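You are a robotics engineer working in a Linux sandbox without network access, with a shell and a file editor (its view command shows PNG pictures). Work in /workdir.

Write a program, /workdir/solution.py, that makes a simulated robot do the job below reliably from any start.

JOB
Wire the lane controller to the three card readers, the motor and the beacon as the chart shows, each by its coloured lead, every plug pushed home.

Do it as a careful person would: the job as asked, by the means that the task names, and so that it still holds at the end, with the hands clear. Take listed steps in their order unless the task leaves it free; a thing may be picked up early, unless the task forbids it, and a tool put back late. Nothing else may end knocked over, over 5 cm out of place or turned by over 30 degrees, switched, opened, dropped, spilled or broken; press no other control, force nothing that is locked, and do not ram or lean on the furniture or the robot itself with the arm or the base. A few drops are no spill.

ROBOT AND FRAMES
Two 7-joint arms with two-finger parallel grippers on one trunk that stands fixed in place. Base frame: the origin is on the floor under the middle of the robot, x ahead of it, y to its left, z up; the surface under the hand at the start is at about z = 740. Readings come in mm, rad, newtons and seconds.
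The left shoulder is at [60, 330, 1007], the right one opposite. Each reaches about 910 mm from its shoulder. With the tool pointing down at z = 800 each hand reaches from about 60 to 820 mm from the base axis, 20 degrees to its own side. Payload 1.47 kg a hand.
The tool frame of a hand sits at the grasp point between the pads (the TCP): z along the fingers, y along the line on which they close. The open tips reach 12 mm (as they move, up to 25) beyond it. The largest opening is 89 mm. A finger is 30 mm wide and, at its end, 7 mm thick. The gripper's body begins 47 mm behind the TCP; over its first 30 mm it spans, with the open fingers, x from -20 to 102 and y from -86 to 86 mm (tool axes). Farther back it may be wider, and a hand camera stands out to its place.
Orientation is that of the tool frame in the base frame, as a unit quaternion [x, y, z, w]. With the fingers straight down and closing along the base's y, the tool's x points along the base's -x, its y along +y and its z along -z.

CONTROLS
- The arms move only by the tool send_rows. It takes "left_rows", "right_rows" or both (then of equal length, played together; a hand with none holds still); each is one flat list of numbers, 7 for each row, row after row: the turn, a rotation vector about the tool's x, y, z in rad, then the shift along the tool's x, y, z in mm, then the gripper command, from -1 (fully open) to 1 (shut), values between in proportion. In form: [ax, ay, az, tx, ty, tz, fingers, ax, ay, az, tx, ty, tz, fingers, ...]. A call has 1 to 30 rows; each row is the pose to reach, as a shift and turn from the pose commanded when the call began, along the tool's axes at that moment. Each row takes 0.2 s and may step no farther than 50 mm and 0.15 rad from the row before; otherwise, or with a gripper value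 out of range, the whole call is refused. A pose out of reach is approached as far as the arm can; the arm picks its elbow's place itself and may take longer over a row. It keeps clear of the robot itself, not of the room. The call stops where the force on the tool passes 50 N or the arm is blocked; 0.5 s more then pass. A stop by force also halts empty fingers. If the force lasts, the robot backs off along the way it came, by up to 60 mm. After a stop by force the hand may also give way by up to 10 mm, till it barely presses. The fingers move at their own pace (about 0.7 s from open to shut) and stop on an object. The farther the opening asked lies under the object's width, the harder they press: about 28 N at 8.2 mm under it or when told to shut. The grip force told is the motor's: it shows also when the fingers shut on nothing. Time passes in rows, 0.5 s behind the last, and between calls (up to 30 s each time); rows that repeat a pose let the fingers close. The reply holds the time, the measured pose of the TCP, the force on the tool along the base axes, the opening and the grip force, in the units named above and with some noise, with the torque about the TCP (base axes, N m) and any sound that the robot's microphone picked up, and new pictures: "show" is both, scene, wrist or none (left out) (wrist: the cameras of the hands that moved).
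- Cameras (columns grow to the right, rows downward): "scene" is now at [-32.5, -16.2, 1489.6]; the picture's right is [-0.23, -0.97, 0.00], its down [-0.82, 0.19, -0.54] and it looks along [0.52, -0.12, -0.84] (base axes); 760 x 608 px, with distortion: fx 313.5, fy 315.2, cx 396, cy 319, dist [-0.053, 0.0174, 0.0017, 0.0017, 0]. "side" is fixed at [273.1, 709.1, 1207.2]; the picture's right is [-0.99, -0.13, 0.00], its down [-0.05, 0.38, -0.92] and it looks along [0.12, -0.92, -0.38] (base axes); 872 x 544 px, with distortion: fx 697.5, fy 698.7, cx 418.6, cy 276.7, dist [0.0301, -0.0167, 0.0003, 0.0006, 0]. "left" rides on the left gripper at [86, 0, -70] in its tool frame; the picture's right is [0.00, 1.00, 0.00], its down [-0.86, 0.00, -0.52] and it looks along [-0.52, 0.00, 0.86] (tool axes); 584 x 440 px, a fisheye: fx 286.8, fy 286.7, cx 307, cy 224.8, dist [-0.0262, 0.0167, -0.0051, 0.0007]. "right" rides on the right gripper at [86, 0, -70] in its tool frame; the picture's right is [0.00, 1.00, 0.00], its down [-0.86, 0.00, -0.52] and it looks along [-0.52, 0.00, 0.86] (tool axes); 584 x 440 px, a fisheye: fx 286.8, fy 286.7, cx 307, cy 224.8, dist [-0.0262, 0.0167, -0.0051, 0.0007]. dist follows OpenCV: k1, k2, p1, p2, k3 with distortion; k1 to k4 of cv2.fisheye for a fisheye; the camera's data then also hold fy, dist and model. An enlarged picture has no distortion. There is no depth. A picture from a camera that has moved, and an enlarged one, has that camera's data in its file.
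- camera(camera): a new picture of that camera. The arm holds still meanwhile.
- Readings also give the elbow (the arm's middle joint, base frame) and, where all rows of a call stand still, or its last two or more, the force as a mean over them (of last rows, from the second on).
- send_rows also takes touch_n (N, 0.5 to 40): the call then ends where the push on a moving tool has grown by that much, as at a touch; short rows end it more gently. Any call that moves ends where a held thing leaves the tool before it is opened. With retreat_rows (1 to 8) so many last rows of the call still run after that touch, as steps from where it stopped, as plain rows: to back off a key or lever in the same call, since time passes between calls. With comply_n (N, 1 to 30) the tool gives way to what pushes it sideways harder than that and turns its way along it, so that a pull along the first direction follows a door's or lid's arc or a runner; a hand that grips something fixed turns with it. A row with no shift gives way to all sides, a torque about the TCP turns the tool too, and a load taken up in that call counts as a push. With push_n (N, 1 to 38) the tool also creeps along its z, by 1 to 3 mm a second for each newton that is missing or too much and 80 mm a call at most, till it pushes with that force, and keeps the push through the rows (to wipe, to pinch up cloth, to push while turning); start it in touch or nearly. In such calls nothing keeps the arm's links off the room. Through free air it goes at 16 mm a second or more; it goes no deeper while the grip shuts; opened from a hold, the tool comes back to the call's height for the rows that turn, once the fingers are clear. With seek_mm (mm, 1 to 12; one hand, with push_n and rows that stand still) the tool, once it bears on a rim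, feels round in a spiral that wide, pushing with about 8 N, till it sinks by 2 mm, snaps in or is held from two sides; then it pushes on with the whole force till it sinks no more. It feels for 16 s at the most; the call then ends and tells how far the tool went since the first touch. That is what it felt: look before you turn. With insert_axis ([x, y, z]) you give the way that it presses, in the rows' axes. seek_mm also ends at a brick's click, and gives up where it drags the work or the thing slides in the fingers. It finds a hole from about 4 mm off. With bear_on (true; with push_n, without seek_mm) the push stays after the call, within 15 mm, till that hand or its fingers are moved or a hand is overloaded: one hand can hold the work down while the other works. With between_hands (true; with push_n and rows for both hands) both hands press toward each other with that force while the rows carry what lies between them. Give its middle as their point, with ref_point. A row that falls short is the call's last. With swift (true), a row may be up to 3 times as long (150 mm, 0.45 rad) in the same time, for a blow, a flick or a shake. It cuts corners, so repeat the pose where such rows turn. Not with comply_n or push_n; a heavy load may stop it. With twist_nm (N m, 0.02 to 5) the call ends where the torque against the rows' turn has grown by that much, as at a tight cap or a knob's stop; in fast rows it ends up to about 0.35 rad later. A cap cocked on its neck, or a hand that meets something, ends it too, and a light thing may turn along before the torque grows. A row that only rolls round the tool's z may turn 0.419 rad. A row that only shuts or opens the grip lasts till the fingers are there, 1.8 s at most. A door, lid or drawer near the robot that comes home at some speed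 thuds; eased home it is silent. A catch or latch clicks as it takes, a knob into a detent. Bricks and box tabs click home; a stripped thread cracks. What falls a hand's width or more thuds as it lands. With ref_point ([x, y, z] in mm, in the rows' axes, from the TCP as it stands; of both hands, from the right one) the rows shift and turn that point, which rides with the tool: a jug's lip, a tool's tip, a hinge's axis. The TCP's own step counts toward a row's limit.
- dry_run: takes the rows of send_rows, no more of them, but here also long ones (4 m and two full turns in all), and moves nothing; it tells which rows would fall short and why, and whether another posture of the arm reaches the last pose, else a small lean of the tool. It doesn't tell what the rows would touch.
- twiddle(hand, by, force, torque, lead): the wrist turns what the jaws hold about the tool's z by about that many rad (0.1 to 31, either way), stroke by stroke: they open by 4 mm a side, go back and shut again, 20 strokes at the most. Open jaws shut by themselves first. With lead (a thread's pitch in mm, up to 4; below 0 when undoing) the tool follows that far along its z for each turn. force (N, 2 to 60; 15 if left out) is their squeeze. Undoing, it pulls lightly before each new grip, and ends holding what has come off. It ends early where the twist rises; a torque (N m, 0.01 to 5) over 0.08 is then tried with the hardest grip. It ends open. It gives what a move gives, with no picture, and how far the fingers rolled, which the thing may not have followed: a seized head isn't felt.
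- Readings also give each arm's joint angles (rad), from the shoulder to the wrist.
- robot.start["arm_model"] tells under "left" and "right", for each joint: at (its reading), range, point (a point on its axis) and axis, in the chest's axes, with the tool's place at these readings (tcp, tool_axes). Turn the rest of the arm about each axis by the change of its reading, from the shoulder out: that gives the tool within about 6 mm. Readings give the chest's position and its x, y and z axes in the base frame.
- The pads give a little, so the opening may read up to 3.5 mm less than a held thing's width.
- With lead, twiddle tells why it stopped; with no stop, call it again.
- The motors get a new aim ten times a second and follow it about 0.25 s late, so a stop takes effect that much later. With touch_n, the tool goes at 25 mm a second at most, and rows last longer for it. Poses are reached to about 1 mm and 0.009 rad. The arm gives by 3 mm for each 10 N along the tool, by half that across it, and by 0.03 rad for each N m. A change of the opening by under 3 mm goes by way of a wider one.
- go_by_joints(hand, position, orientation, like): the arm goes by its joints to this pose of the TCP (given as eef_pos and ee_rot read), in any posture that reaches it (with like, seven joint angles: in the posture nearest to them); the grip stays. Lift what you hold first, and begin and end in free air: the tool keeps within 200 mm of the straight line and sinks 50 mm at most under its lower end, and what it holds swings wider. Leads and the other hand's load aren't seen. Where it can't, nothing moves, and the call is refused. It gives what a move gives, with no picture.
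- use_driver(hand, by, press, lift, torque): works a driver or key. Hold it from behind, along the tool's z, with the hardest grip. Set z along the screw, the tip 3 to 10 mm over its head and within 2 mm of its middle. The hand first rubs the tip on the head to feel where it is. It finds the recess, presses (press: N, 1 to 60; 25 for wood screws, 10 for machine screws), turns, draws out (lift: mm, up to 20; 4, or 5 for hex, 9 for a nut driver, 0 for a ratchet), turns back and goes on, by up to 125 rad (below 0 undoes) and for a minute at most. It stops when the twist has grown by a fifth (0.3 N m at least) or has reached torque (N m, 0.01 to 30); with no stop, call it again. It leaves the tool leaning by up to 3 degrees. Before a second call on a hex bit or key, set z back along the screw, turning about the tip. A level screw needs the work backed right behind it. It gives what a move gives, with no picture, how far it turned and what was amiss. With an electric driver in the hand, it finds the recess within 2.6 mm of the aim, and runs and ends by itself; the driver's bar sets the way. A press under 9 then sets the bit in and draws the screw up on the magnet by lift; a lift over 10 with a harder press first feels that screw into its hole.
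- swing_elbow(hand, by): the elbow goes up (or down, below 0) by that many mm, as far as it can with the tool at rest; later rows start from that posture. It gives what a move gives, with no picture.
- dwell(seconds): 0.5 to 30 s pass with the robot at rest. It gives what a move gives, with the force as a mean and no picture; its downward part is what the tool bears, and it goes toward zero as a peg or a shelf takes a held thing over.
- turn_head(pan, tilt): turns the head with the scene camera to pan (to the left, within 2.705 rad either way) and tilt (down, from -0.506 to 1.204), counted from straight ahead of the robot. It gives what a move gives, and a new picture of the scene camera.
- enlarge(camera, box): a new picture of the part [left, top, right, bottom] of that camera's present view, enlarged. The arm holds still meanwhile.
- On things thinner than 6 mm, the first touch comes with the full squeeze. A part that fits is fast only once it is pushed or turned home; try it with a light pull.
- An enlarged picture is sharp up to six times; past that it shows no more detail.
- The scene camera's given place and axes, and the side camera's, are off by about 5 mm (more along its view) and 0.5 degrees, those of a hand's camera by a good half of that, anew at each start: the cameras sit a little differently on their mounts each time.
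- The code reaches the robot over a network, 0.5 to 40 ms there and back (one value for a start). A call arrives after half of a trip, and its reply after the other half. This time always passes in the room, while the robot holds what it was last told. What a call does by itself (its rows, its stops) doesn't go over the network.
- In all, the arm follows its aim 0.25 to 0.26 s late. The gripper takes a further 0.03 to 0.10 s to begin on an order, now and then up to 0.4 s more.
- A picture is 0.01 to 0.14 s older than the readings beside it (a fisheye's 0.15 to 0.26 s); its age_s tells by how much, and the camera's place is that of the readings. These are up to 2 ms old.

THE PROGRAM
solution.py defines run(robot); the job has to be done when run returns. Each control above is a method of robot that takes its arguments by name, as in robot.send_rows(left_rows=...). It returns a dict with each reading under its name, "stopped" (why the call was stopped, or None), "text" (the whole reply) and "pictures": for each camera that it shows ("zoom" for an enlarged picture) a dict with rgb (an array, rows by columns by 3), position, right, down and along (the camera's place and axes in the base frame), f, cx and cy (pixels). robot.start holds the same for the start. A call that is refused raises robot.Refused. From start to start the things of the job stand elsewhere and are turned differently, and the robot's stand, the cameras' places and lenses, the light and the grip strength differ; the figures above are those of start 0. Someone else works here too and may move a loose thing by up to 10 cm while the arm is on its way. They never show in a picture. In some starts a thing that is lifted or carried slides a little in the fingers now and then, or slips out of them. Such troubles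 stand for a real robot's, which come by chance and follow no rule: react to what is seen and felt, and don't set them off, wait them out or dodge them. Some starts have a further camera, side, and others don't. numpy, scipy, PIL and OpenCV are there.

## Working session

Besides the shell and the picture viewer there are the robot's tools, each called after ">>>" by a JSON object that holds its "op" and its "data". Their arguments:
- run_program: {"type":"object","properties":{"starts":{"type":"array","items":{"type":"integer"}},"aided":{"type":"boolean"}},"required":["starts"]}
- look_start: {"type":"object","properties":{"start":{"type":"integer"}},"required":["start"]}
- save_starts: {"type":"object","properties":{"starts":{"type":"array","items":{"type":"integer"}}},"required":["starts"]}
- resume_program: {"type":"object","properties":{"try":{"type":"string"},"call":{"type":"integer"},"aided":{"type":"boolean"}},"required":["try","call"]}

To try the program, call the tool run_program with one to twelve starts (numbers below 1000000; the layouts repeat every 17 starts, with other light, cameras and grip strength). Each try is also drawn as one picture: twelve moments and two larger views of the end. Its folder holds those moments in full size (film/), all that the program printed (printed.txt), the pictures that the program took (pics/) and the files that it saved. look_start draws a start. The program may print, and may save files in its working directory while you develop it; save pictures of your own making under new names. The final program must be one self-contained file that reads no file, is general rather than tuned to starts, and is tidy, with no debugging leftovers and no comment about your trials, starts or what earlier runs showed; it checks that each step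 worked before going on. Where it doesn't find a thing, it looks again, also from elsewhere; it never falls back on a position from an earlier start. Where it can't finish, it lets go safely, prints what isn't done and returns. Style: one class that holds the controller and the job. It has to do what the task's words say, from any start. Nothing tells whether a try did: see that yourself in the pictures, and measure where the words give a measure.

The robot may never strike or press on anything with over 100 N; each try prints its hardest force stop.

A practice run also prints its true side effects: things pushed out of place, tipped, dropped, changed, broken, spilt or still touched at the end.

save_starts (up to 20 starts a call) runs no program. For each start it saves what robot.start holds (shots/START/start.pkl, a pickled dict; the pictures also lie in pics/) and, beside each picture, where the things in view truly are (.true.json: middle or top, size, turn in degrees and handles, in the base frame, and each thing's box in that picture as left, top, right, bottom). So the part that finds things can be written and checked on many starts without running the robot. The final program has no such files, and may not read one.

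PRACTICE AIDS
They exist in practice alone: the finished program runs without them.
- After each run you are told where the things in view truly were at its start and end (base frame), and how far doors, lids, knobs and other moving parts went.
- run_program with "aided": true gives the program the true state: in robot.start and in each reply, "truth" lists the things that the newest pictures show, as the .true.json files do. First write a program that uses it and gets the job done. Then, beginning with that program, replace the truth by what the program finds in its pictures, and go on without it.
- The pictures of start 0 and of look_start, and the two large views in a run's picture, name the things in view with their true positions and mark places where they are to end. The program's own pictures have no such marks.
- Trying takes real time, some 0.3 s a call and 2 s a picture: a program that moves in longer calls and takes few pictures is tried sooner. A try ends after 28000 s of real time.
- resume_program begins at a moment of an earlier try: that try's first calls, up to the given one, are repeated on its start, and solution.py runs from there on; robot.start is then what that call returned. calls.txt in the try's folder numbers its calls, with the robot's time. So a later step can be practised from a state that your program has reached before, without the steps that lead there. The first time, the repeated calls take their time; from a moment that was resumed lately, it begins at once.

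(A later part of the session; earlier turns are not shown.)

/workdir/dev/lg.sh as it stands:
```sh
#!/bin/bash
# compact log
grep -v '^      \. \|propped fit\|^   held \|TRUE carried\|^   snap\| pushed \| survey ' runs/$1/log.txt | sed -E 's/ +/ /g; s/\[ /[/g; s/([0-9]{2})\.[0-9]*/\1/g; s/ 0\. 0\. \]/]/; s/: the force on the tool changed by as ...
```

View /workdir/v/t.png

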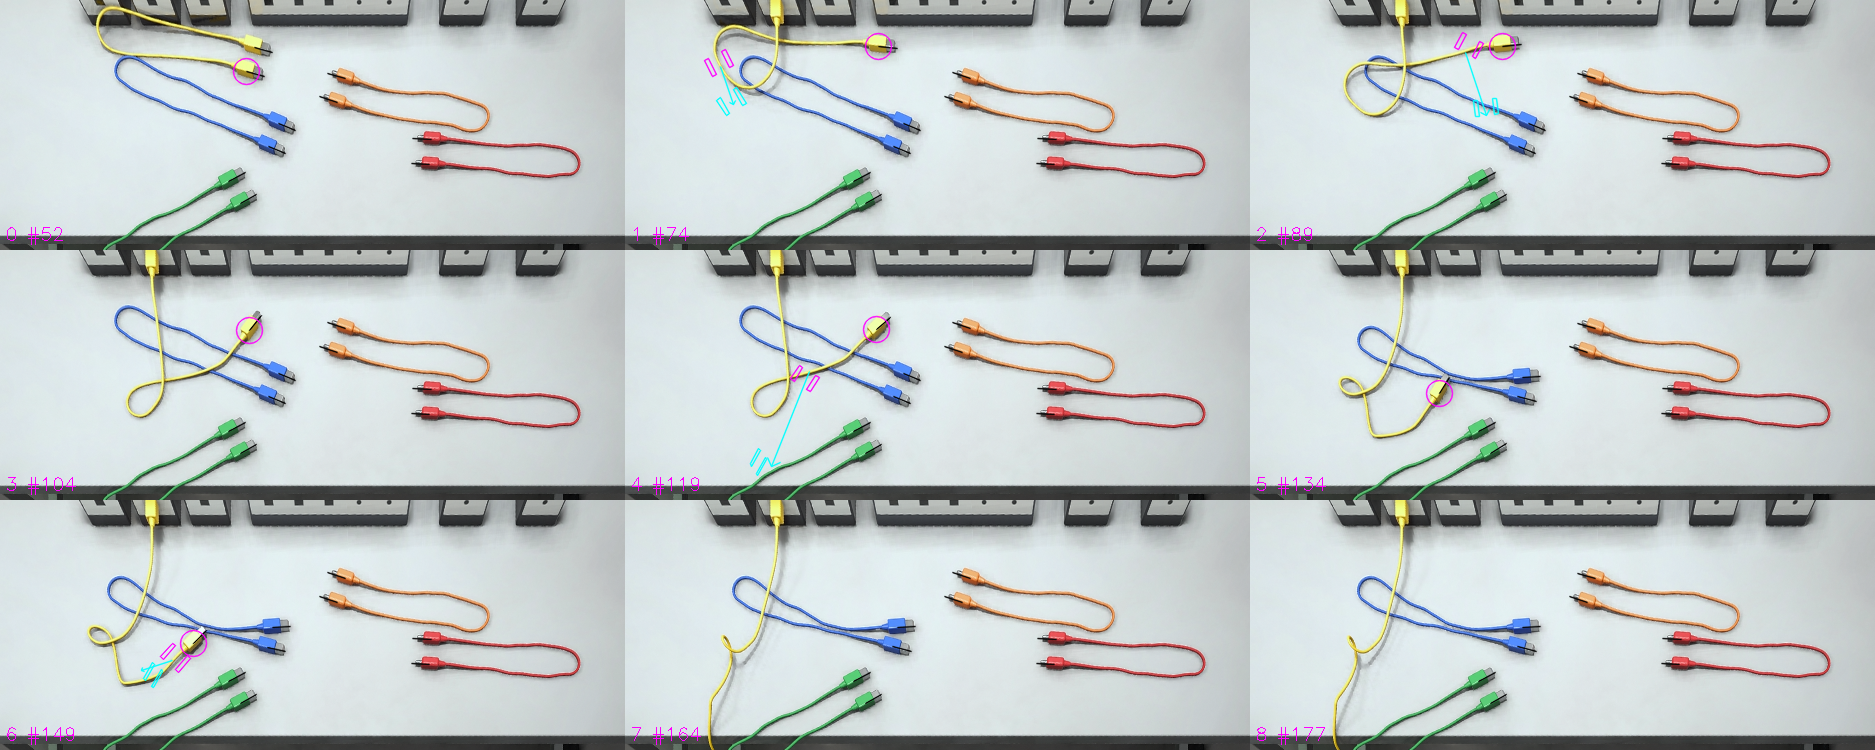

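>>> {"op": "run_program", "data": {"starts": [1043,1064,1060,1081,1027,1028,1029,1031,1032,1034,1035,1038]}}

```text
start 1043: the program ran to its end; ended at 895 s after 437 calls; force stops 0; side effects: none; picture: runs/033_start1043/film.png
truly, at the start (base frame, mm): yellow lead middle [685.0, 290.0, 751.0]; yellow plug middle [641.0, 162.0, 747.0], turned 163.0 degrees; yellow plug middle [680.0, 150.0, 747.0], turned 163.0 degrees; green lead middle [384.0, 302.0, 740.0]; green plug middle [431.0, 171.0, 747.0], turned -152.0 degrees; green plug middle [466.0, 190.0, 747.0], turned -152.0 degrees; blue lead middle [601.0, 261.0, 743.0]; blue plug middle [521.0, 127.0, 747.0], turned 157.0 degrees; blue plug middle [557.0, 111.0, 747.0], turned 157.0 degrees; red lead middle [502.0, -267.0, 743.0]; red plug middle [492.0, -131.0, 747.0], turned -4.0 degrees; red plug middle [532.0, -134.0, 747.0], turned -4.0 degrees; orange lead middle [583.0, -122.0, 743.0]; orange plug middle [592.0, 17.0, 747.0], turned -19.0 degrees; orange plug middle [630.0, 4.0, 747.0], turned -19.0 degrees
truly, at the end (base frame, mm): yellow lead middle [612.0, 244.0, 763.0]; yellow plug middle [702.0, 300.0, 780.0], turned -90.0 degrees; yellow plug middle [702.0, 123.0, 780.0], turned -92.0 degrees; green lead middle [570.0, 150.0, 760.0]; green plug middle [702.0, 76.0, 781.0], turned -90.0 degrees; green plug middle [702.0, 220.0, 780.0], turned -90.0 degrees; blue lead middle [622.0, 222.0, 761.0]; blue plug middle [702.0, 30.0, 780.0], turned -90.0 degrees; blue plug middle [702.0, 380.0, 781.0], turned -90.0 degrees; red lead middle [605.0, -177.0, 759.0]; red plug middle [701.0, -16.0, 780.0], turned -89.0 degrees; red plug middle [701.0, -300.0, 780.0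], turned -90.0 degrees; orange lead middle [572.0, -128.0, 758.0]; orange plug middle [701.0, -62.0, 780.0], turned -90.0 degrees; orange plug middle [700.0, -180.0, 781.0], turned -90.0 degrees
Done: every plug is home.
steps 21 tows 7 setbacks 3 leant 0 refused 0

start 1064: the program ran to its end; ended at 779 s after 408 calls; force stops 0; side effects: none; picture: runs/033_start1064/film.png
truly, at the start (base frame, mm): yellow lead middle [650.0, 191.0, 743.0]; yellow plug middle [632.0, 53.0, 747.0], turned -179.0 degrees; yellow plug middle [672.0, 54.0, 747.0], turned -179.0 degrees; green lead middle [478.0, 383.0, 745.0]; green plug middle [427.0, 254.0, 747.0], turned 171.0 degrees; green plug middle [465.0, 245.0, 747.0], turned 164.0 degrees; blue lead middle [494.0, 339.0, 753.0]; blue plug middle [514.0, 185.0, 748.0], turned -120.0 degrees; blue plug middle [555.0, 198.0, 748.0], turned -114.0 degrees; red lead middle [372.0, -70.0, 736.0]; red plug middle [430.0, 54.0, 747.0], turned -34.0 degrees; red plug middle [463.0, 31.0, 747.0], turned -34.0 degrees; orange lead middle [642.0, -183.0, 743.0]; orange plug middle [577.0, -66.0, 747.0], turned 28.0 degrees; orange plug middle [612.0, -47.0, 747.0], turned 28.0 degrees
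truly, at the end (base frame, mm): yellow lead middle [651.0, 307.0, 761.0]; yellow plug middle [702.0, 350.0, 780.0], turned -90.0 degrees; yellow plug middle [702.0, 172.0, 781.0], turned -90.0 degrees; green lead middle [571.0, 192.0, 757.0]; green plug middle [702.0, 126.0, 781.0], turned -90.0 degrees; green plug middle [702.0, 270.0, 780.0], turned -90.0 degrees; blue lead middle [576.0, 257.0, 759.0]; blue plug middle [702.0, 81.0, 780.0], turned -92.0 degrees; blue plug middle [702.0, 430.0, 780.0], turned -89.0 degrees; red lead middle [588.0, -108.0, 762.0]; red plug middle [700.0, 34.0, 781.0], turned -90.0 degrees; red plug middle [700.0, -250.0, 781.0], turned -90.0 degrees; orange lead middle [570.0, -64.0, 757.0]; orange plug middle [701.0, -12.0, 781.0], turned -90.0 degrees; orange plug middle [701.0, -130.0, 780.0], turned -90.0 degrees
Done: every plug is home.
steps 19 tows 5 setbacks 4 leant 0 refused 0

start 1060: the program ran to its end; ended at 591 s after 300 calls; force stops 0; side effects: none; picture: runs/033_start1060/film.png
truly, at the start (base frame, mm): yellow lead middle [685.0, 290.0, 751.0]; yellow plug middle [641.0, 162.0, 747.0], turned 163.0 degrees; yellow plug middle [680.0, 150.0, 747.0], turned 163.0 degrees; green lead middle [384.0, 303.0, 740.0]; green plug middle [431.0, 172.0, 747.0], turned -152.0 degrees; green plug middle [466.0, 190.0, 747.0], turned -152.0 degrees; blue lead middle [601.0, 261.0, 743.0]; blue plug middle [521.0, 127.0, 747.0], turned 157.0 degrees; blue plug middle [557.0, 111.0, 747.0], turned 157.0 degrees; red lead middle [502.0, -267.0, 743.0]; red plug middle [492.0, -130.0, 747.0], turned -4.0 degrees; red plug middle [532.0, -133.0, 747.0], turned -4.0 degrees; orange lead middle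 [584.0, -121.0, 743.0]; orange plug middle [592.0, 18.0, 747.0], turned -19.0 degrees; orange plug middle [630.0, 5.0, 747.0], turned -19.0 degrees
truly, at the end (base frame, mm): yellow lead middle [598.0, 230.0, 758.0]; yellow plug middle [702.0, 300.0, 780.0], turned -89.0 degrees; yellow plug middle [702.0, 123.0, 780.0], turned -91.0 degrees; green lead middle [570.0, 151.0, 761.0]; green plug middle [702.0, 76.0, 781.0], turned -90.0 degrees; green plug middle [702.0, 220.0, 780.0], turned -90.0 degrees; blue lead middle [598.0, 207.0, 762.0]; blue plug middle [702.0, 31.0, 781.0], turned -91.0 degrees; blue plug middle [702.0, 380.0, 780.0], turned -90.0 degrees; red lead middle [604.0, -178.0, 760.0]; red plug middle [701.0, -16.0, 780.0], turned -89.0 degrees; red plug middle [701.0, -300.0, 780.0], turned -90.0 degrees; orange lead middle [571.0, -127.0, 759.0]; orange plug middle [700.0, -62.0, 781.0], turned -91.0 degrees; orange plug middle [700.0, -180.0, 781.0], turned -90.0 degrees
Done: every plug is home.
steps 12 tows 2 setbacks 0 leant 0 refused 0

start 1081: the program ran to its end; ended at 971 s after 492 calls; force stops 0; side effects: none; picture: runs/033_start1081/film.png
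truly, at the start (base frame, mm): yellow lead middle [650.0, 191.0, 743.0]; yellow plug middle [632.0, 53.0, 747.0], turned -179.0 degrees; yellow plug middle [672.0, 54.0, 747.0], turned -179.0 degrees; green lead middle [478.0, 383.0, 745.0]; green plug middle [427.0, 254.0, 747.0], turned 171.0 degrees; green plug middle [465.0, 245.0, 747.0], turned 164.0 degrees; blue lead middle [494.0, 339.0, 753.0]; blue plug middle [514.0, 185.0, 748.0], turned -120.0 degrees; blue plug middle [555.0, 198.0, 748.0], turned -114.0 degrees; red lead middle [372.0, -70.0, 736.0]; red plug middle [430.0, 54.0, 747.0], turned -34.0 degrees; red plug middle [463.0, 31.0, 747.0], turned -34.0 degrees; orange lead middle [642.0, -183.0, 743.0]; orange plug middle [577.0, -66.0, 747.0], turned 28.0 degrees; orange plug middle [612.0, -47.0, 747.0], turned 28.0 degrees
truly, at the end (base frame, mm): yellow lead middle [655.0, 306.0, 760.0]; yellow plug middle [702.0, 350.0, 780.0], turned -90.0 degrees; yellow plug middle [702.0, 172.0, 780.0], turned -90.0 degrees; green lead middle [577.0, 170.0, 755.0]; green plug middle [700.0, 126.0, 781.0], turned -91.0 degrees; green plug middle [702.0, 270.0, 780.0], turned -89.0 degrees; blue lead middle [577.0, 256.0, 758.0]; blue plug middle [702.0, 81.0, 780.0], turned -92.0 degrees; blue plug middle [702.0, 430.0, 780.0], turned -89.0 degrees; red lead middle [588.0, -108.0, 762.0]; red plug middle [701.0, 34.0, 780.0], turned -90.0 degrees; red plug middle [700.0, -250.0, 781.0], turned -90.0 degrees; orange lead middle [570.0, -64.0, 757.0]; orange plug middle [701.0, -12.0, 781.0], turned -90.0 degrees; orange plug middle [701.0, -130.0, 780.0], turned -90.0 degrees
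Done: every plug is home.
steps 25 tows 8 setbacks 10 leant 0 refused 0

start 1027: the program ran to its end; ended at 541 s after 271 calls; force stops 0; side effects: none; picture: runs/033_start1027/film.png
truly, at the start (base frame, mm): yellow lead middle [466.0, 182.0, 743.0]; yellow plug middle [500.0, 45.0, 747.0], turned -144.0 degrees; yellow plug middle [532.0, 68.0, 747.0], turned -144.0 degrees; green lead middle [316.0, 181.0, 743.0]; green plug middle [327.0, 42.0, 747.0], turned -167.0 degrees; green plug middle [366.0, 51.0, 747.0], turned -167.0 degrees; blue lead middle [399.0, 280.0, 743.0]; blue plug middle [396.0, 124.0, 747.0], turned -174.0 degrees; blue plug middle [436.0, 128.0, 747.0], turned -174.0 degrees; red lead middle [459.0, -141.0, 743.0]; red plug middle [387.0, -24.0, 747.0], turned 21.0 degrees; red plug middle [424.0, -9.0, 747.0], turned 23.0 degrees; orange lead middle [423.0, -201.0, 745.0]; orange plug middle [483.0, -81.0, 747.0], turned -35.0 degrees; orange plug middle [516.0, -96.0, 747.0], turned -37.0 degrees
truly, at the end (base frame, mm): yellow lead middle [478.0, 214.0, 764.0]; yellow plug middle [602.0, 122.0, 780.0], turned -90.0 degrees; yellow plug middle [602.0, 300.0, 780.0], turned -89.0 degrees; green lead middle [468.0, 152.0, 779.0]; green plug middle [602.0, 76.0, 781.0], turned -90.0 degrees; green plug middle [602.0, 220.0, 780.0], turned -90.0 degrees; blue lead middle [477.0, 206.0, 777.0]; blue plug middle [602.0, 30.0, 780.0], turned -91.0 degrees; blue plug middle [602.0, 380.0, 780.0], turned -89.0 degrees; red lead middle [506.0, -159.0, 767.0]; red plug middle [600.0, -16.0, 781.0], turned -90.0 degrees; red plug middle [600.0, -300.0, 781.0], turned -91.0 degrees; orange lead middle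 [510.0, -190.0, 756.0]; orange plug middle [600.0, -63.0, 780.0], turned -88.0 degrees; orange plug middle [600.0, -180.0, 780.0], turned -90.0 degrees
Done: every plug is home.
steps 10 tows 0 setbacks 0 leant 0 refused 0

start 1028: the program ran to its end; ended at 549 s after 269 calls; force stops 0; side effects: none; picture: runs/033_start1028/film.png
truly, at the start (base frame, mm): yellow lead middle [468.0, 156.0, 743.0]; yellow plug middle [447.0, 19.0, 747.0], turned 179.0 degrees; yellow plug middle [487.0, 18.0, 747.0], turned -179.0 degrees; green lead middle [309.0, 228.0, 743.0]; green plug middle [279.0, 92.0, 747.0], turned 176.0 degrees; green plug middle [319.0, 89.0, 747.0], turned 176.0 degrees; blue lead middle [503.0, 68.0, 743.0]; blue plug middle [441.0, -76.0, 747.0], turned 164.0 degrees; blue plug middle [480.0, -87.0, 747.0], turned 164.0 degrees; red lead middle [421.0, -306.0, 743.0]; red plug middle [396.0, -171.0, 747.0], turned 2.0 degrees; red plug middle [436.0, -169.0, 747.0], turned 2.0 degrees; orange lead middle [330.0, -149.0, 743.0]; orange plug middle [356.0, -14.0, 747.0], turned -19.0 degrees; orange plug middle [394.0, -27.0, 747.0], turned -19.0 degrees
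truly, at the end (base frame, mm): yellow lead middle [433.0, 175.0, 758.0]; yellow plug middle [552.0, 73.0, 780.0], turned -92.0 degrees; yellow plug middle [552.0, 250.0, 780.0], turned -90.0 degrees; green lead middle [420.0, 102.0, 763.0]; green plug middle [552.0, 26.0, 781.0], turned -90.0 degrees; green plug middle [552.0, 170.0, 780.0], turned -90.0 degrees; blue lead middle [476.0, 145.0, 766.0]; blue plug middle [552.0, -20.0, 780.0], turned -90.0 degrees; blue plug middle [552.0, 330.0, 780.0], turned -90.0 degrees; red lead middle [439.0, -208.0, 760.0]; red plug middle [551.0, -66.0, 780.0], turned -90.0 degrees; red plug middle [550.0, -350.0, 780.0], turned -90.0 degrees; orange lead middle [419.0, -174.0, 760.0]; orange plug middle [550.0, -112.0, 781.0], turned -90.0 degrees; orange plug middle [551.0, -230.0, 780.0], turned -90.0 degrees
Done: every plug is home.
steps 10 tows 0 setbacks 0 leant 0 refused 0

start 1029: the program ran to its end; ended at 685 s after 342 calls; force stops 0; side effects: none; picture: runs/033_start1029/film.png
truly, at the start (base frame, mm): yellow lead middle [531.0, 165.0, 743.0]; yellow plug middle [523.0, 27.0, 747.0], turned -175.0 degrees; yellow plug middle [563.0, 30.0, 747.0], turned -175.0 degrees; green lead middle [352.0, 216.0, 743.0]; green plug middle [339.0, 77.0, 747.0], turned -177.0 degrees; green plug middle [379.0, 79.0, 747.0], turned -177.0 degrees; blue lead middle [478.0, 58.0, 743.0]; blue plug middle [519.0, -47.0, 747.0], turned 153.0 degrees; blue plug middle [555.0, -65.0, 747.0], turned 153.0 degrees; red lead middle [360.0, -270.0, 743.0]; red plug middle [391.0, -136.0, 747.0], turned -21.0 degrees; red plug middle [428.0, -151.0, 747.0], turned -21.0 degrees; orange lead middle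 [593.0, -270.0, 743.0]; orange plug middle [551.0, -150.0, 747.0], turned 30.0 degrees; orange plug middle [586.0, -130.0, 747.0], turned 30.0 degrees
truly, at the end (base frame, mm): yellow lead middle [487.0, 111.0, 757.0]; yellow plug middle [602.0, 200.0, 780.0], turned -89.0 degrees; yellow plug middle [602.0, 22.0, 780.0], turned -91.0 degrees; green lead middle [470.0, 50.0, 760.0]; green plug middle [602.0, -24.0, 781.0], turned -90.0 degrees; green plug middle [602.0, 120.0, 780.0], turned -90.0 degrees; blue lead middle [517.0, 92.0, 762.0]; blue plug middle [602.0, 280.0, 780.0], turned -90.0 degrees; blue plug middle [602.0, -70.0, 780.0], turned -90.0 degrees; red lead middle [489.0, -258.0, 762.0]; red plug middle [601.0, -116.0, 781.0], turned -90.0 degrees; red plug middle [601.0, -400.0, 780.0], turned -90.0 degrees; orange lead middle [481.0, -225.0, 758.0]; orange plug middle [601.0, -280.0, 781.0], turned -89.0 degrees; orange plug middle [601.0, -162.0, 780.0], turned -90.0 degrees
Done: every plug is home.
steps 15 tows 3 setbacks 1 leant 0 refused 0

start 1031: the program ran to its end; ended at 535 s after 267 calls; force stops 0; side effects: none; picture: runs/033_start1031/film.png
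truly, at the start (base frame, mm): yellow lead middle [498.0, 185.0, 743.0]; yellow plug middle [532.0, 47.0, 747.0], turned -160.0 degrees; yellow plug middle [567.0, 67.0, 747.0], turned -155.0 degrees; green lead middle [395.0, 205.0, 744.0]; green plug middle [336.0, 79.0, 747.0], turned 160.0 degrees; green plug middle [371.0, 69.0, 749.0], turned 161.0 degrees; blue lead middle [402.0, 94.0, 743.0]; blue plug middle [476.0, -43.0, 747.0], turned -145.0 degrees; blue plug middle [510.0, -20.0, 747.0], turned -145.0 degrees; red lead middle [413.0, -206.0, 743.0]; red plug middle [354.0, -82.0, 747.0], turned 17.0 degrees; red plug middle [392.0, -71.0, 747.0], turned 17.0 degrees; orange lead middle [514.0, -317.0, 743.0]; orange plug middle [498.0, -180.0, 747.0], turned -2.0 degrees; orange plug middle [538.0, -181.0, 747.0], turned -2.0 degrees
truly, at the end (base frame, mm): yellow lead middle [474.0, 161.0, 757.0]; yellow plug middle [602.0, 72.0, 780.0], turned -90.0 degrees; yellow plug middle [602.0, 250.0, 780.0], turned -90.0 degrees; green lead middle [470.0, 101.0, 761.0]; green plug middle [602.0, 26.0, 781.0], turned -90.0 degrees; green plug middle [602.0, 170.0, 780.0], turned -90.0 degrees; blue lead middle [480.0, 156.0, 759.0]; blue plug middle [602.0, -19.0, 780.0], turned -91.0 degrees; blue plug middle [602.0, 330.0, 780.0], turned -90.0 degrees; red lead middle [499.0, -212.0, 758.0]; red plug middle [601.0, -66.0, 780.0], turned -89.0 degrees; red plug middle [601.0, -350.0, 781.0], turned -90.0 degrees; orange lead middle [470.0, -183.0, 757.0]; orange plug middle [601.0, -112.0, 780.0], turned -89.0 degrees; orange plug middle [601.0, -230.0, 780.0], turned -90.0 degrees
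Done: every plug is home.
steps 10 tows 0 setbacks 0 leant 0 refused 0

start 1032: the program ran to its end; ended at 670 s after 335 calls; force stops 0; side effects: none; picture: runs/033_start1032/film.png
truly, at the start (base frame, mm): yellow lead middle [624.0, 260.0, 743.0]; yellow plug middle [662.0, 126.0, 747.0], turned -156.0 degrees; yellow plug middle [698.0, 142.0, 747.0], turned -156.0 degrees; green lead middle [471.0, 200.0, 744.0]; green plug middle [424.0, 70.0, 747.0], turned 167.0 degrees; green plug middle [463.0, 61.0, 747.0], turned 167.0 degrees; blue lead middle [442.0, 295.0, 744.0]; blue plug middle [503.0, 156.0, 747.0], turned -150.0 degrees; blue plug middle [539.0, 167.0, 747.0], turned -149.0 degrees; red lead middle [511.0, -146.0, 743.0]; red plug middle [435.0, -32.0, 747.0], turned 25.0 degrees; red plug middle [471.0, -15.0, 747.0], turned 25.0 degrees; orange lead middle [623.0, -246.0, 743.0]; orange plug middle [581.0, -116.0, 747.0], turned 9.0 degrees; orange plug middle [621.0, -109.0, 747.0], turned 9.0 degrees
truly, at the end (base frame, mm): yellow lead middle [583.0, 228.0, 759.0]; yellow plug middle [702.0, 122.0, 780.0], turned -90.0 degrees; yellow plug middle [702.0, 300.0, 780.0], turned -90.0 degrees; green lead middle [599.0, 176.0, 758.0]; green plug middle [702.0, 77.0, 780.0], turned -92.0 degrees; green plug middle [702.0, 220.0, 780.0], turned -90.0 degrees; blue lead middle [610.0, 207.0, 758.0]; blue plug middle [702.0, 380.0, 780.0], turned -89.0 degrees; blue plug middle [702.0, 30.0, 780.0], turned -91.0 degrees; red lead middle [601.0, -162.0, 759.0]; red plug middle [701.0, -16.0, 780.0], turned -90.0 degrees; red plug middle [700.0, -300.0, 781.0], turned -90.0 degrees; orange lead middle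 [570.0, -132.0, 757.0]; orange plug middle [700.0, -63.0, 780.0], turned -88.0 degrees; orange plug middle [701.0, -180.0, 780.0], turned -90.0 degrees
Done: every plug is home.
steps 15 tows 2 setbacks 3 leant 0 refused 0

start 1034: the program ran to its end; ended at 601 s after 296 calls; force stops 0; side effects: none; picture: runs/033_start1034/film.png
truly, at the start (base frame, mm): yellow lead middle [625.0, 139.0, 743.0]; yellow plug middle [589.0, 5.0, 747.0], turned 174.0 degrees; yellow plug middle [629.0, 0.0, 747.0], turned 174.0 degrees; green lead middle [448.0, 20.0, 743.0]; green plug middle [411.0, -114.0, 747.0], turned 173.0 degrees; green plug middle [451.0, -119.0, 747.0], turned 173.0 degrees; blue lead middle [525.0, 132.0, 743.0]; blue plug middle [501.0, -23.0, 747.0], turned 179.0 degrees; blue plug middle [541.0, -24.0, 747.0], turned 179.0 degrees; red lead middle [599.0, -244.0, 743.0]; red plug middle [522.0, -131.0, 747.0], turned 26.0 degrees; red plug middle [559.0, -114.0, 747.0], turned 26.0 degrees; orange lead middle [590.0, -449.0, 743.0]; orange plug middle [637.0, -320.0, 747.0], turned -29.0 degrees; orange plug middle [673.0, -340.0, 747.0], turned -29.0 degrees
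truly, at the end (base frame, mm): yellow lead middle [574.0, 71.0, 760.0]; yellow plug middle [702.0, -27.0, 780.0], turned -92.0 degrees; yellow plug middle [702.0, 150.0, 780.0], turned -90.0 degrees; green lead middle [570.0, 1.0, 762.0]; green plug middle [702.0, -74.0, 781.0], turned -90.0 degrees; green plug middle [702.0, 70.0, 780.0], turned -90.0 degrees; blue lead middle [580.0, 60.0, 757.0]; blue plug middle [702.0, -120.0, 780.0], turned -90.0 degrees; blue plug middle [702.0, 230.0, 780.0], turned -90.0 degrees; red lead middle [631.0, -311.0, 767.0]; red plug middle [701.0, -166.0, 781.0], turned -89.0 degrees; red plug middle [701.0, -450.0, 780.0], turned -90.0 degrees; orange lead middle [609.0, -323.0, 764.0]; orange plug middle [701.0, -330.0, 780.0], turned -90.0 degrees; orange plug middle [701.0, -212.0, 780.0], turned -88.0 degrees
Done: every plug is home.
steps 12 tows 1 setbacks 1 leant 0 refused 0

start 1035: the program ran to its end; ended at 588 s after 287 calls; force stops 0; side effects: none; picture: runs/033_start1035/film.png
truly, at the start (base frame, mm): yellow lead middle [508.0, 173.0, 745.0]; yellow plug middle [584.0, 57.0, 747.0], turned -138.0 degrees; yellow plug middle [615.0, 82.0, 747.0], turned -142.0 degrees; green lead middle [414.0, 50.0, 743.0]; green plug middle [398.0, -81.0, 747.0], turned 168.0 degrees; green plug middle [437.0, -89.0, 747.0], turned 168.0 degrees; blue lead middle [510.0, 142.0, 744.0]; blue plug middle [446.0, -1.0, 747.0], turned 164.0 degrees; blue plug middle [485.0, -13.0, 747.0], turned 164.0 degrees; red lead middle [524.0, -381.0, 743.0]; red plug middle [437.0, -276.0, 747.0], turned 31.0 degrees; red plug middle [471.0, -255.0, 747.0], turned 31.0 degrees; orange lead middle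 [627.0, -212.0, 743.0]; orange plug middle [581.0, -89.0, 747.0], turned 23.0 degrees; orange plug middle [618.0, -74.0, 747.0], turned 23.0 degrees
truly, at the end (base frame, mm): yellow lead middle [559.0, 129.0, 764.0]; yellow plug middle [652.0, 23.0, 780.0], turned -92.0 degrees; yellow plug middle [652.0, 200.0, 780.0], turned -90.0 degrees; green lead middle [523.0, 35.0, 761.0]; green plug middle [652.0, -24.0, 781.0], turned -90.0 degrees; green plug middle [652.0, 120.0, 780.0], turned -90.0 degrees; blue lead middle [565.0, 110.0, 766.0]; blue plug middle [652.0, -69.0, 780.0], turned -90.0 degrees; blue plug middle [652.0, 280.0, 780.0], turned -89.0 degrees; red lead middle [539.0, -259.0, 762.0]; red plug middle [651.0, -116.0, 781.0], turned -90.0 degrees; red plug middle [651.0, -400.0, 781.0], turned -90.0 degrees; orange lead middle [546.0, -255.0, 759.0]; orange plug middle [651.0, -280.0, 780.0], turned -90.0 degrees; orange plug middle [651.0, -162.0, 780.0], turned -90.0 degrees
Done: every plug is home.
steps 11 tows 1 setbacks 0 leant 0 refused 0

start 1038: the program ran to its end; ended at 710 s after 356 calls; force stops 0; side effects: none; picture: runs/033_start1038/film.png
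truly, at the start (base frame, mm): yellow lead middle [666.0, 214.0, 743.0]; yellow plug middle [644.0, 75.0, 747.0], turned 176.0 degrees; yellow plug middle [674.0, 78.0, 747.0], turned 179.0 degrees; green lead middle [492.0, 24.0, 743.0]; green plug middle [456.0, -95.0, 747.0], turned 147.0 degrees; green plug middle [490.0, -117.0, 747.0], turned 147.0 degrees; blue lead middle [590.0, 235.0, 743.0]; blue plug middle [520.0, 96.0, 747.0], turned 161.0 degrees; blue plug middle [558.0, 83.0, 747.0], turned 161.0 degrees; red lead middle [583.0, -204.0, 743.0]; red plug middle [594.0, -67.0, 747.0], turned -13.0 degrees; red plug middle [631.0, -77.0, 747.0], turned -15.0 degrees; orange lead middle [613.0, -321.0, 743.0]; orange plug middle [651.0, -189.0, 747.0], turned -17.0 degrees; orange plug middle [675.0, -202.0, 747.0], turned -28.0 degrees
truly, at the end (base frame, mm): yellow lead middle [588.0, 117.0, 759.0]; yellow plug middle [702.0, 200.0, 780.0], turned -90.0 degrees; yellow plug middle [702.0, 22.0, 780.0], turned -90.0 degrees; green lead middle [573.0, 27.0, 760.0]; green plug middle [702.0, -24.0, 781.0], turned -90.0 degrees; green plug middle [702.0, 120.0, 780.0], turned -90.0 degrees; blue lead middle [580.0, 105.0, 759.0]; blue plug middle [702.0, -70.0, 780.0], turned -91.0 degrees; blue plug middle [702.0, 280.0, 780.0], turned -89.0 degrees; red lead middle [590.0, -254.0, 761.0]; red plug middle [701.0, -116.0, 781.0], turned -90.0 degrees; red plug middle [701.0, -400.0, 780.0], turned -90.0 degrees; orange lead middle [582.0, -254.0, 758.0]; orange plug middle [701.0, -280.0, 780.0], turned -89.0 degrees; orange plug middle [700.0, -162.0, 780.0], turned -89.0 degrees
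Done: every plug is home.
steps 13 tows 2 setbacks 0 leant 0 refused 0
```

```bash
cd /workdir; dev/lg.sh 033_start1081 | grep -v lowered | tail -62; tail -22 runs/033_start1081/log.txt | cut -c1-200; cat dev/outs.py; cat dev/ends.py
```

```text
#169 WIRE red [462 31 747 55] fit 0.96 -> 9 right 0.26
 #174 inspected red [463 30 747 56] fit 0.92
 #178 took 13 asked 0 27
#191 WIRE red [432 49 747 96] fit 0.89 -> 6 left 0.26
 #196 inspected red [432 50 747 98] fit 0.91
 #200 took 14 asked 0 27
#213 WIRE blue [514 186 747 280] fit 0.91 -> 0 left 0.26
 #218 inspected blue [513 186 747 279] fit 0.83
 #222 took 14 asked 0 27
Setback: the blue plug stands on its narrow side.
#228 TOW blue [554 199 747 290] fit 0.91 left at [543 246 743 465] grip [544 241 768 645 14 0. ] to [532 285 772 -91 14 54] crowd 0 cost 66 cpu 1.8
 #235 took 3.1 asked 0 26
#243 WIRE blue [555 240 747 262] fit 0.93 -> 0 left 0.26
 #248 inspected blue [555 241 747 261] fit 0.93
 #252 took 15 asked 0 27
#265 TOW blue [518 190 747 277] fit 0.92 left at [515 237 743 462] grip [516 232 768 642 14 0. ] to [491 272 772 -77 14 54] crowd 0 cost 61 cpu 1.1
 #272 took 3.3 asked 0 25
#280 WIRE blue [521 233 747 281] fit 0.92 -> 5 left 0.26
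 #285 inspected blue [520 234 747 280] fit 0.93
 #289 took 16 asked 0 27
#302 WIRE green [466 216 747 392] fit 0.70 fl -> 4 left 0.1
 #309 inspected green [456 211 750 221 23 0. ] fit 0.75 fl
 !#311 send_rows stopped in row 8 (left hand) touch [] [([-0.4, 0.4, 1.0], 24)] []
Setback: the left hand met something.
#317 WIRE green [480 214 747 243] fit 0.89 -> 2 left 0.26
 #322 inspected green [480 215 747 244] fit 0.83 fl
 !#324 send_rows stopped in row 7 (left hand) touch [] [([0.1, 0.3, 1.4], 24)] []
Setback: the left hand met something.
#330 WIRE green [480 213 747 243] fit 0.88 -> 2 left 0.26
 #335 inspected green [481 214 747 244] fit 0.84 fl
 !#337 send_rows stopped in row 7 (left hand) touch [] [([0.2, 0.3, 1.7], 24)] []
Setback: the left hand met something.
#343 TOW green [480 213 747 244] fit 0.87 left at [502 339 743 461] grip [501 344 768 461 14 0. ] to [423 459 768 128 14 0. ] crowd 0 cost 213 cpu 1.2
 #350 took 2.8 asked 0 27
#358 WIRE green [506 264 747 265] fit 0.90 fl -> 2 left 0.1
 #363 inspected green [506 264 747 264] fit 0.89 fl
 #367 took 16 asked 17 0.1
 #368 took 15 asked 0 28
#381 WIRE green [654 300 747 2.8] fit 0.87 fl -> 4 left 0.26
 #386 inspected green [652 299 747 4.2] fit 0.93 fl
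 #390 took 17 asked 17 0.2
 #391 took 15 asked 0 27
Setback: the left hand fell short.
#405 TOW green [661 302 747 22] fit 0.90 fl left at [578 255 743 216] grip [583 258 768 396 14 0. ] to [530 283 768 11 14 0. ] crowd 0 cost 299 cpu 1.1
Setback: the green lead doesn't lie free where it was to be pinched.
#414 TOW green [661 302 747 22] fit 0.90 fl left at [578 255 743 216] grip [583 258 768 396 14 0. ] to [530 283 768 11 14 0. ] crowd 0 cost 450 cpu 1.3
Setback: the green lead doesn't lie free where it was to be pinched.
#423 TOW green [661 302 747 22] fit 0.91 fl left at [578 255 743 216] grip [582 258 768 396 14 0. ] to [530 283 768 11 14 0. ] crowd 0 cost 599 cpu 0.9
Setback: the green lead doesn't lie free where it was to be pinched.
#432 TOW green [661 302 747 22] fit 0.90 fl left at [518 201 743 184] grip [519 203 769 227 31 0. ] to [572 28 769 -132 31 0. ] crowd 0 cost 612 cpu 1.1
 #439 took 2.8 asked 0 27
#447 WIRE green [592 224 747 282] fit 0.91 fl -> 4 left 0.1
 #454 inspected green [591 224 747 100] fit 0.90 fl
 #458 took 17 asked 17 0.8
 #459 took 15 asked 0 27
Setback: the green plug doesn't sit right in the fingers.
#470 WIRE green [594 246 747 81] fit 0.91 fl -> 4 left 0.1
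 #475 inspected green [593 246 747 77] fit 0.89 fl
 #479 took 17 asked 17 0.2
 #480 took 15 asked 0 27
 !#485 send_rows stopped in row 30 (left hand): it sank and bears again, or is held from two sides; the commanded pose is now the measured one [] [([-1.3, -1.4, 0.2], 15)
Done: every plug is home.
   propped fit green [591.9 224.5 745.6 100.6   8.9   0. ] fit 0.90
   propped fit green [592.2 222.6 746.6 280.9  30.2   0. ] fit 0.82
   #454 t884 inspected green [591.9 224.5 747.  100.6   0.    0. ] fit 0.90 fl
   #457 t889 lowered miss [ 0.4 -0.3  0.6  0.1  0.1 -0.2] [0.3, 0.0, 0.5]
   #458 t891 took 17.3 asked 17.0 0.8
   #459 t892 took 15.8 asked 0 27.7
   held [ 9.4  0.3 -0.   1.  -2.4  0. ] fit 0.88
Setback: the green plug doesn't sit right in the fingers.
#470 t918 survey wired 1111011111
      . green [594.  246.9 747.   81.    0.    0. ] fit 0.91 fl
#470 t918 WIRE green [594.  246.9 747.   81.    0.    0. ] fit 0.91 fl -> 4 left 0.1
   propped fit green [593.1 246.7 748.5  77.9   6.7   0. ] fit 0.89
   propped fit green [592.6 244.2 747.8 258.    2.5   0. ] fit 0.77
   #475 t926 inspected green [593.1 246.7 747.   77.9   0.    0. ] fit 0.89 fl
   #478 t932 lowered miss [ 0.8  1.1  0.3  0.3  0.1 -0.3] [-0.2, 0.2, 1.1]
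   #479 t934 took 17.2 asked 17.0 0.2
   #480 t935 took 15.9 asked 0 27.8
   held [ 4.9 -0.1  0.   1.4  2.2  0. ] fit 0.86
   !#485 send_rows stopped in row 30 (left hand): it sank and bears again, or is held from two sides; the commanded pose is now the measured one [] [([-1.3, -1.4, 0.2], 15.9)] ['the left tool went sin
   #486 t964 pushed [-1.6  0.2  2.  -0.1  3.9  0. ]
#492 t971 survey wired 1111111111
Done: every plug is home.
import sys; sys.path.insert(0,'dev')
from steps import *
for run in sys.argv[1:]:
    T={}
    for k,w,pp in load(run):
        for p in w.plugs:
            if p.socket: T.setdefault((p.colour[0],[id(s) for s in w.sockets].index(id(p.socket))),[]).append(-w.depth(p.pose[:3])-14)
    print(run,' '.join('%s%d %.1f(%+.1f%+.1f)'%(*key,v[0],min(v)-v[0],max(v)-v[0]) for key,v in sorted(T.items(),key=lambda kv:kv[0][1])))
import sys; sys.path.insert(0,'dev')
from steps import *
ims=[]
for run in sys.argv[1:]:
    k,w,pp=load(run)[-1]; views=[w.view_of('scene',pic(p)) for p in pp]
    mid=np.array([*w.row_middle[:2],760.])-120*w.row_axes[0]
    grid=S.sheet(mid,-w.row_axes[1],-w.row_axes[0],820,330,1.3)
    a,b=[S.flatten(v,v.rgb,grid) for v in views]
    im=np.ascontiguousarray(np.where(cv2.erode(a.any(2).astype(np.uint8),np.ones((3,3)))[...,None]>0,a,b))
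    cv2.putText(im,run,(5,245),0,0.6,(255,0,255),1); ims.append(im)
    w.overview=views
    outs=[]
    for c,ss in w.wiring.items():
        for s in ss:
            v=views[int(w.side(s.place)<0)]; p=w.fit_plug([v],c,w.seat(s,3),S.LYING,(1.5,0.9))
            outs.append('%s%.1f/%.1f'%(c[0],-w.depth(p.pose[:3])-14,s.home if s.home is not None else -9))
    print(run,*outs)
save([ims[i:i+3] for i in range(0,len(ims),3)])
```

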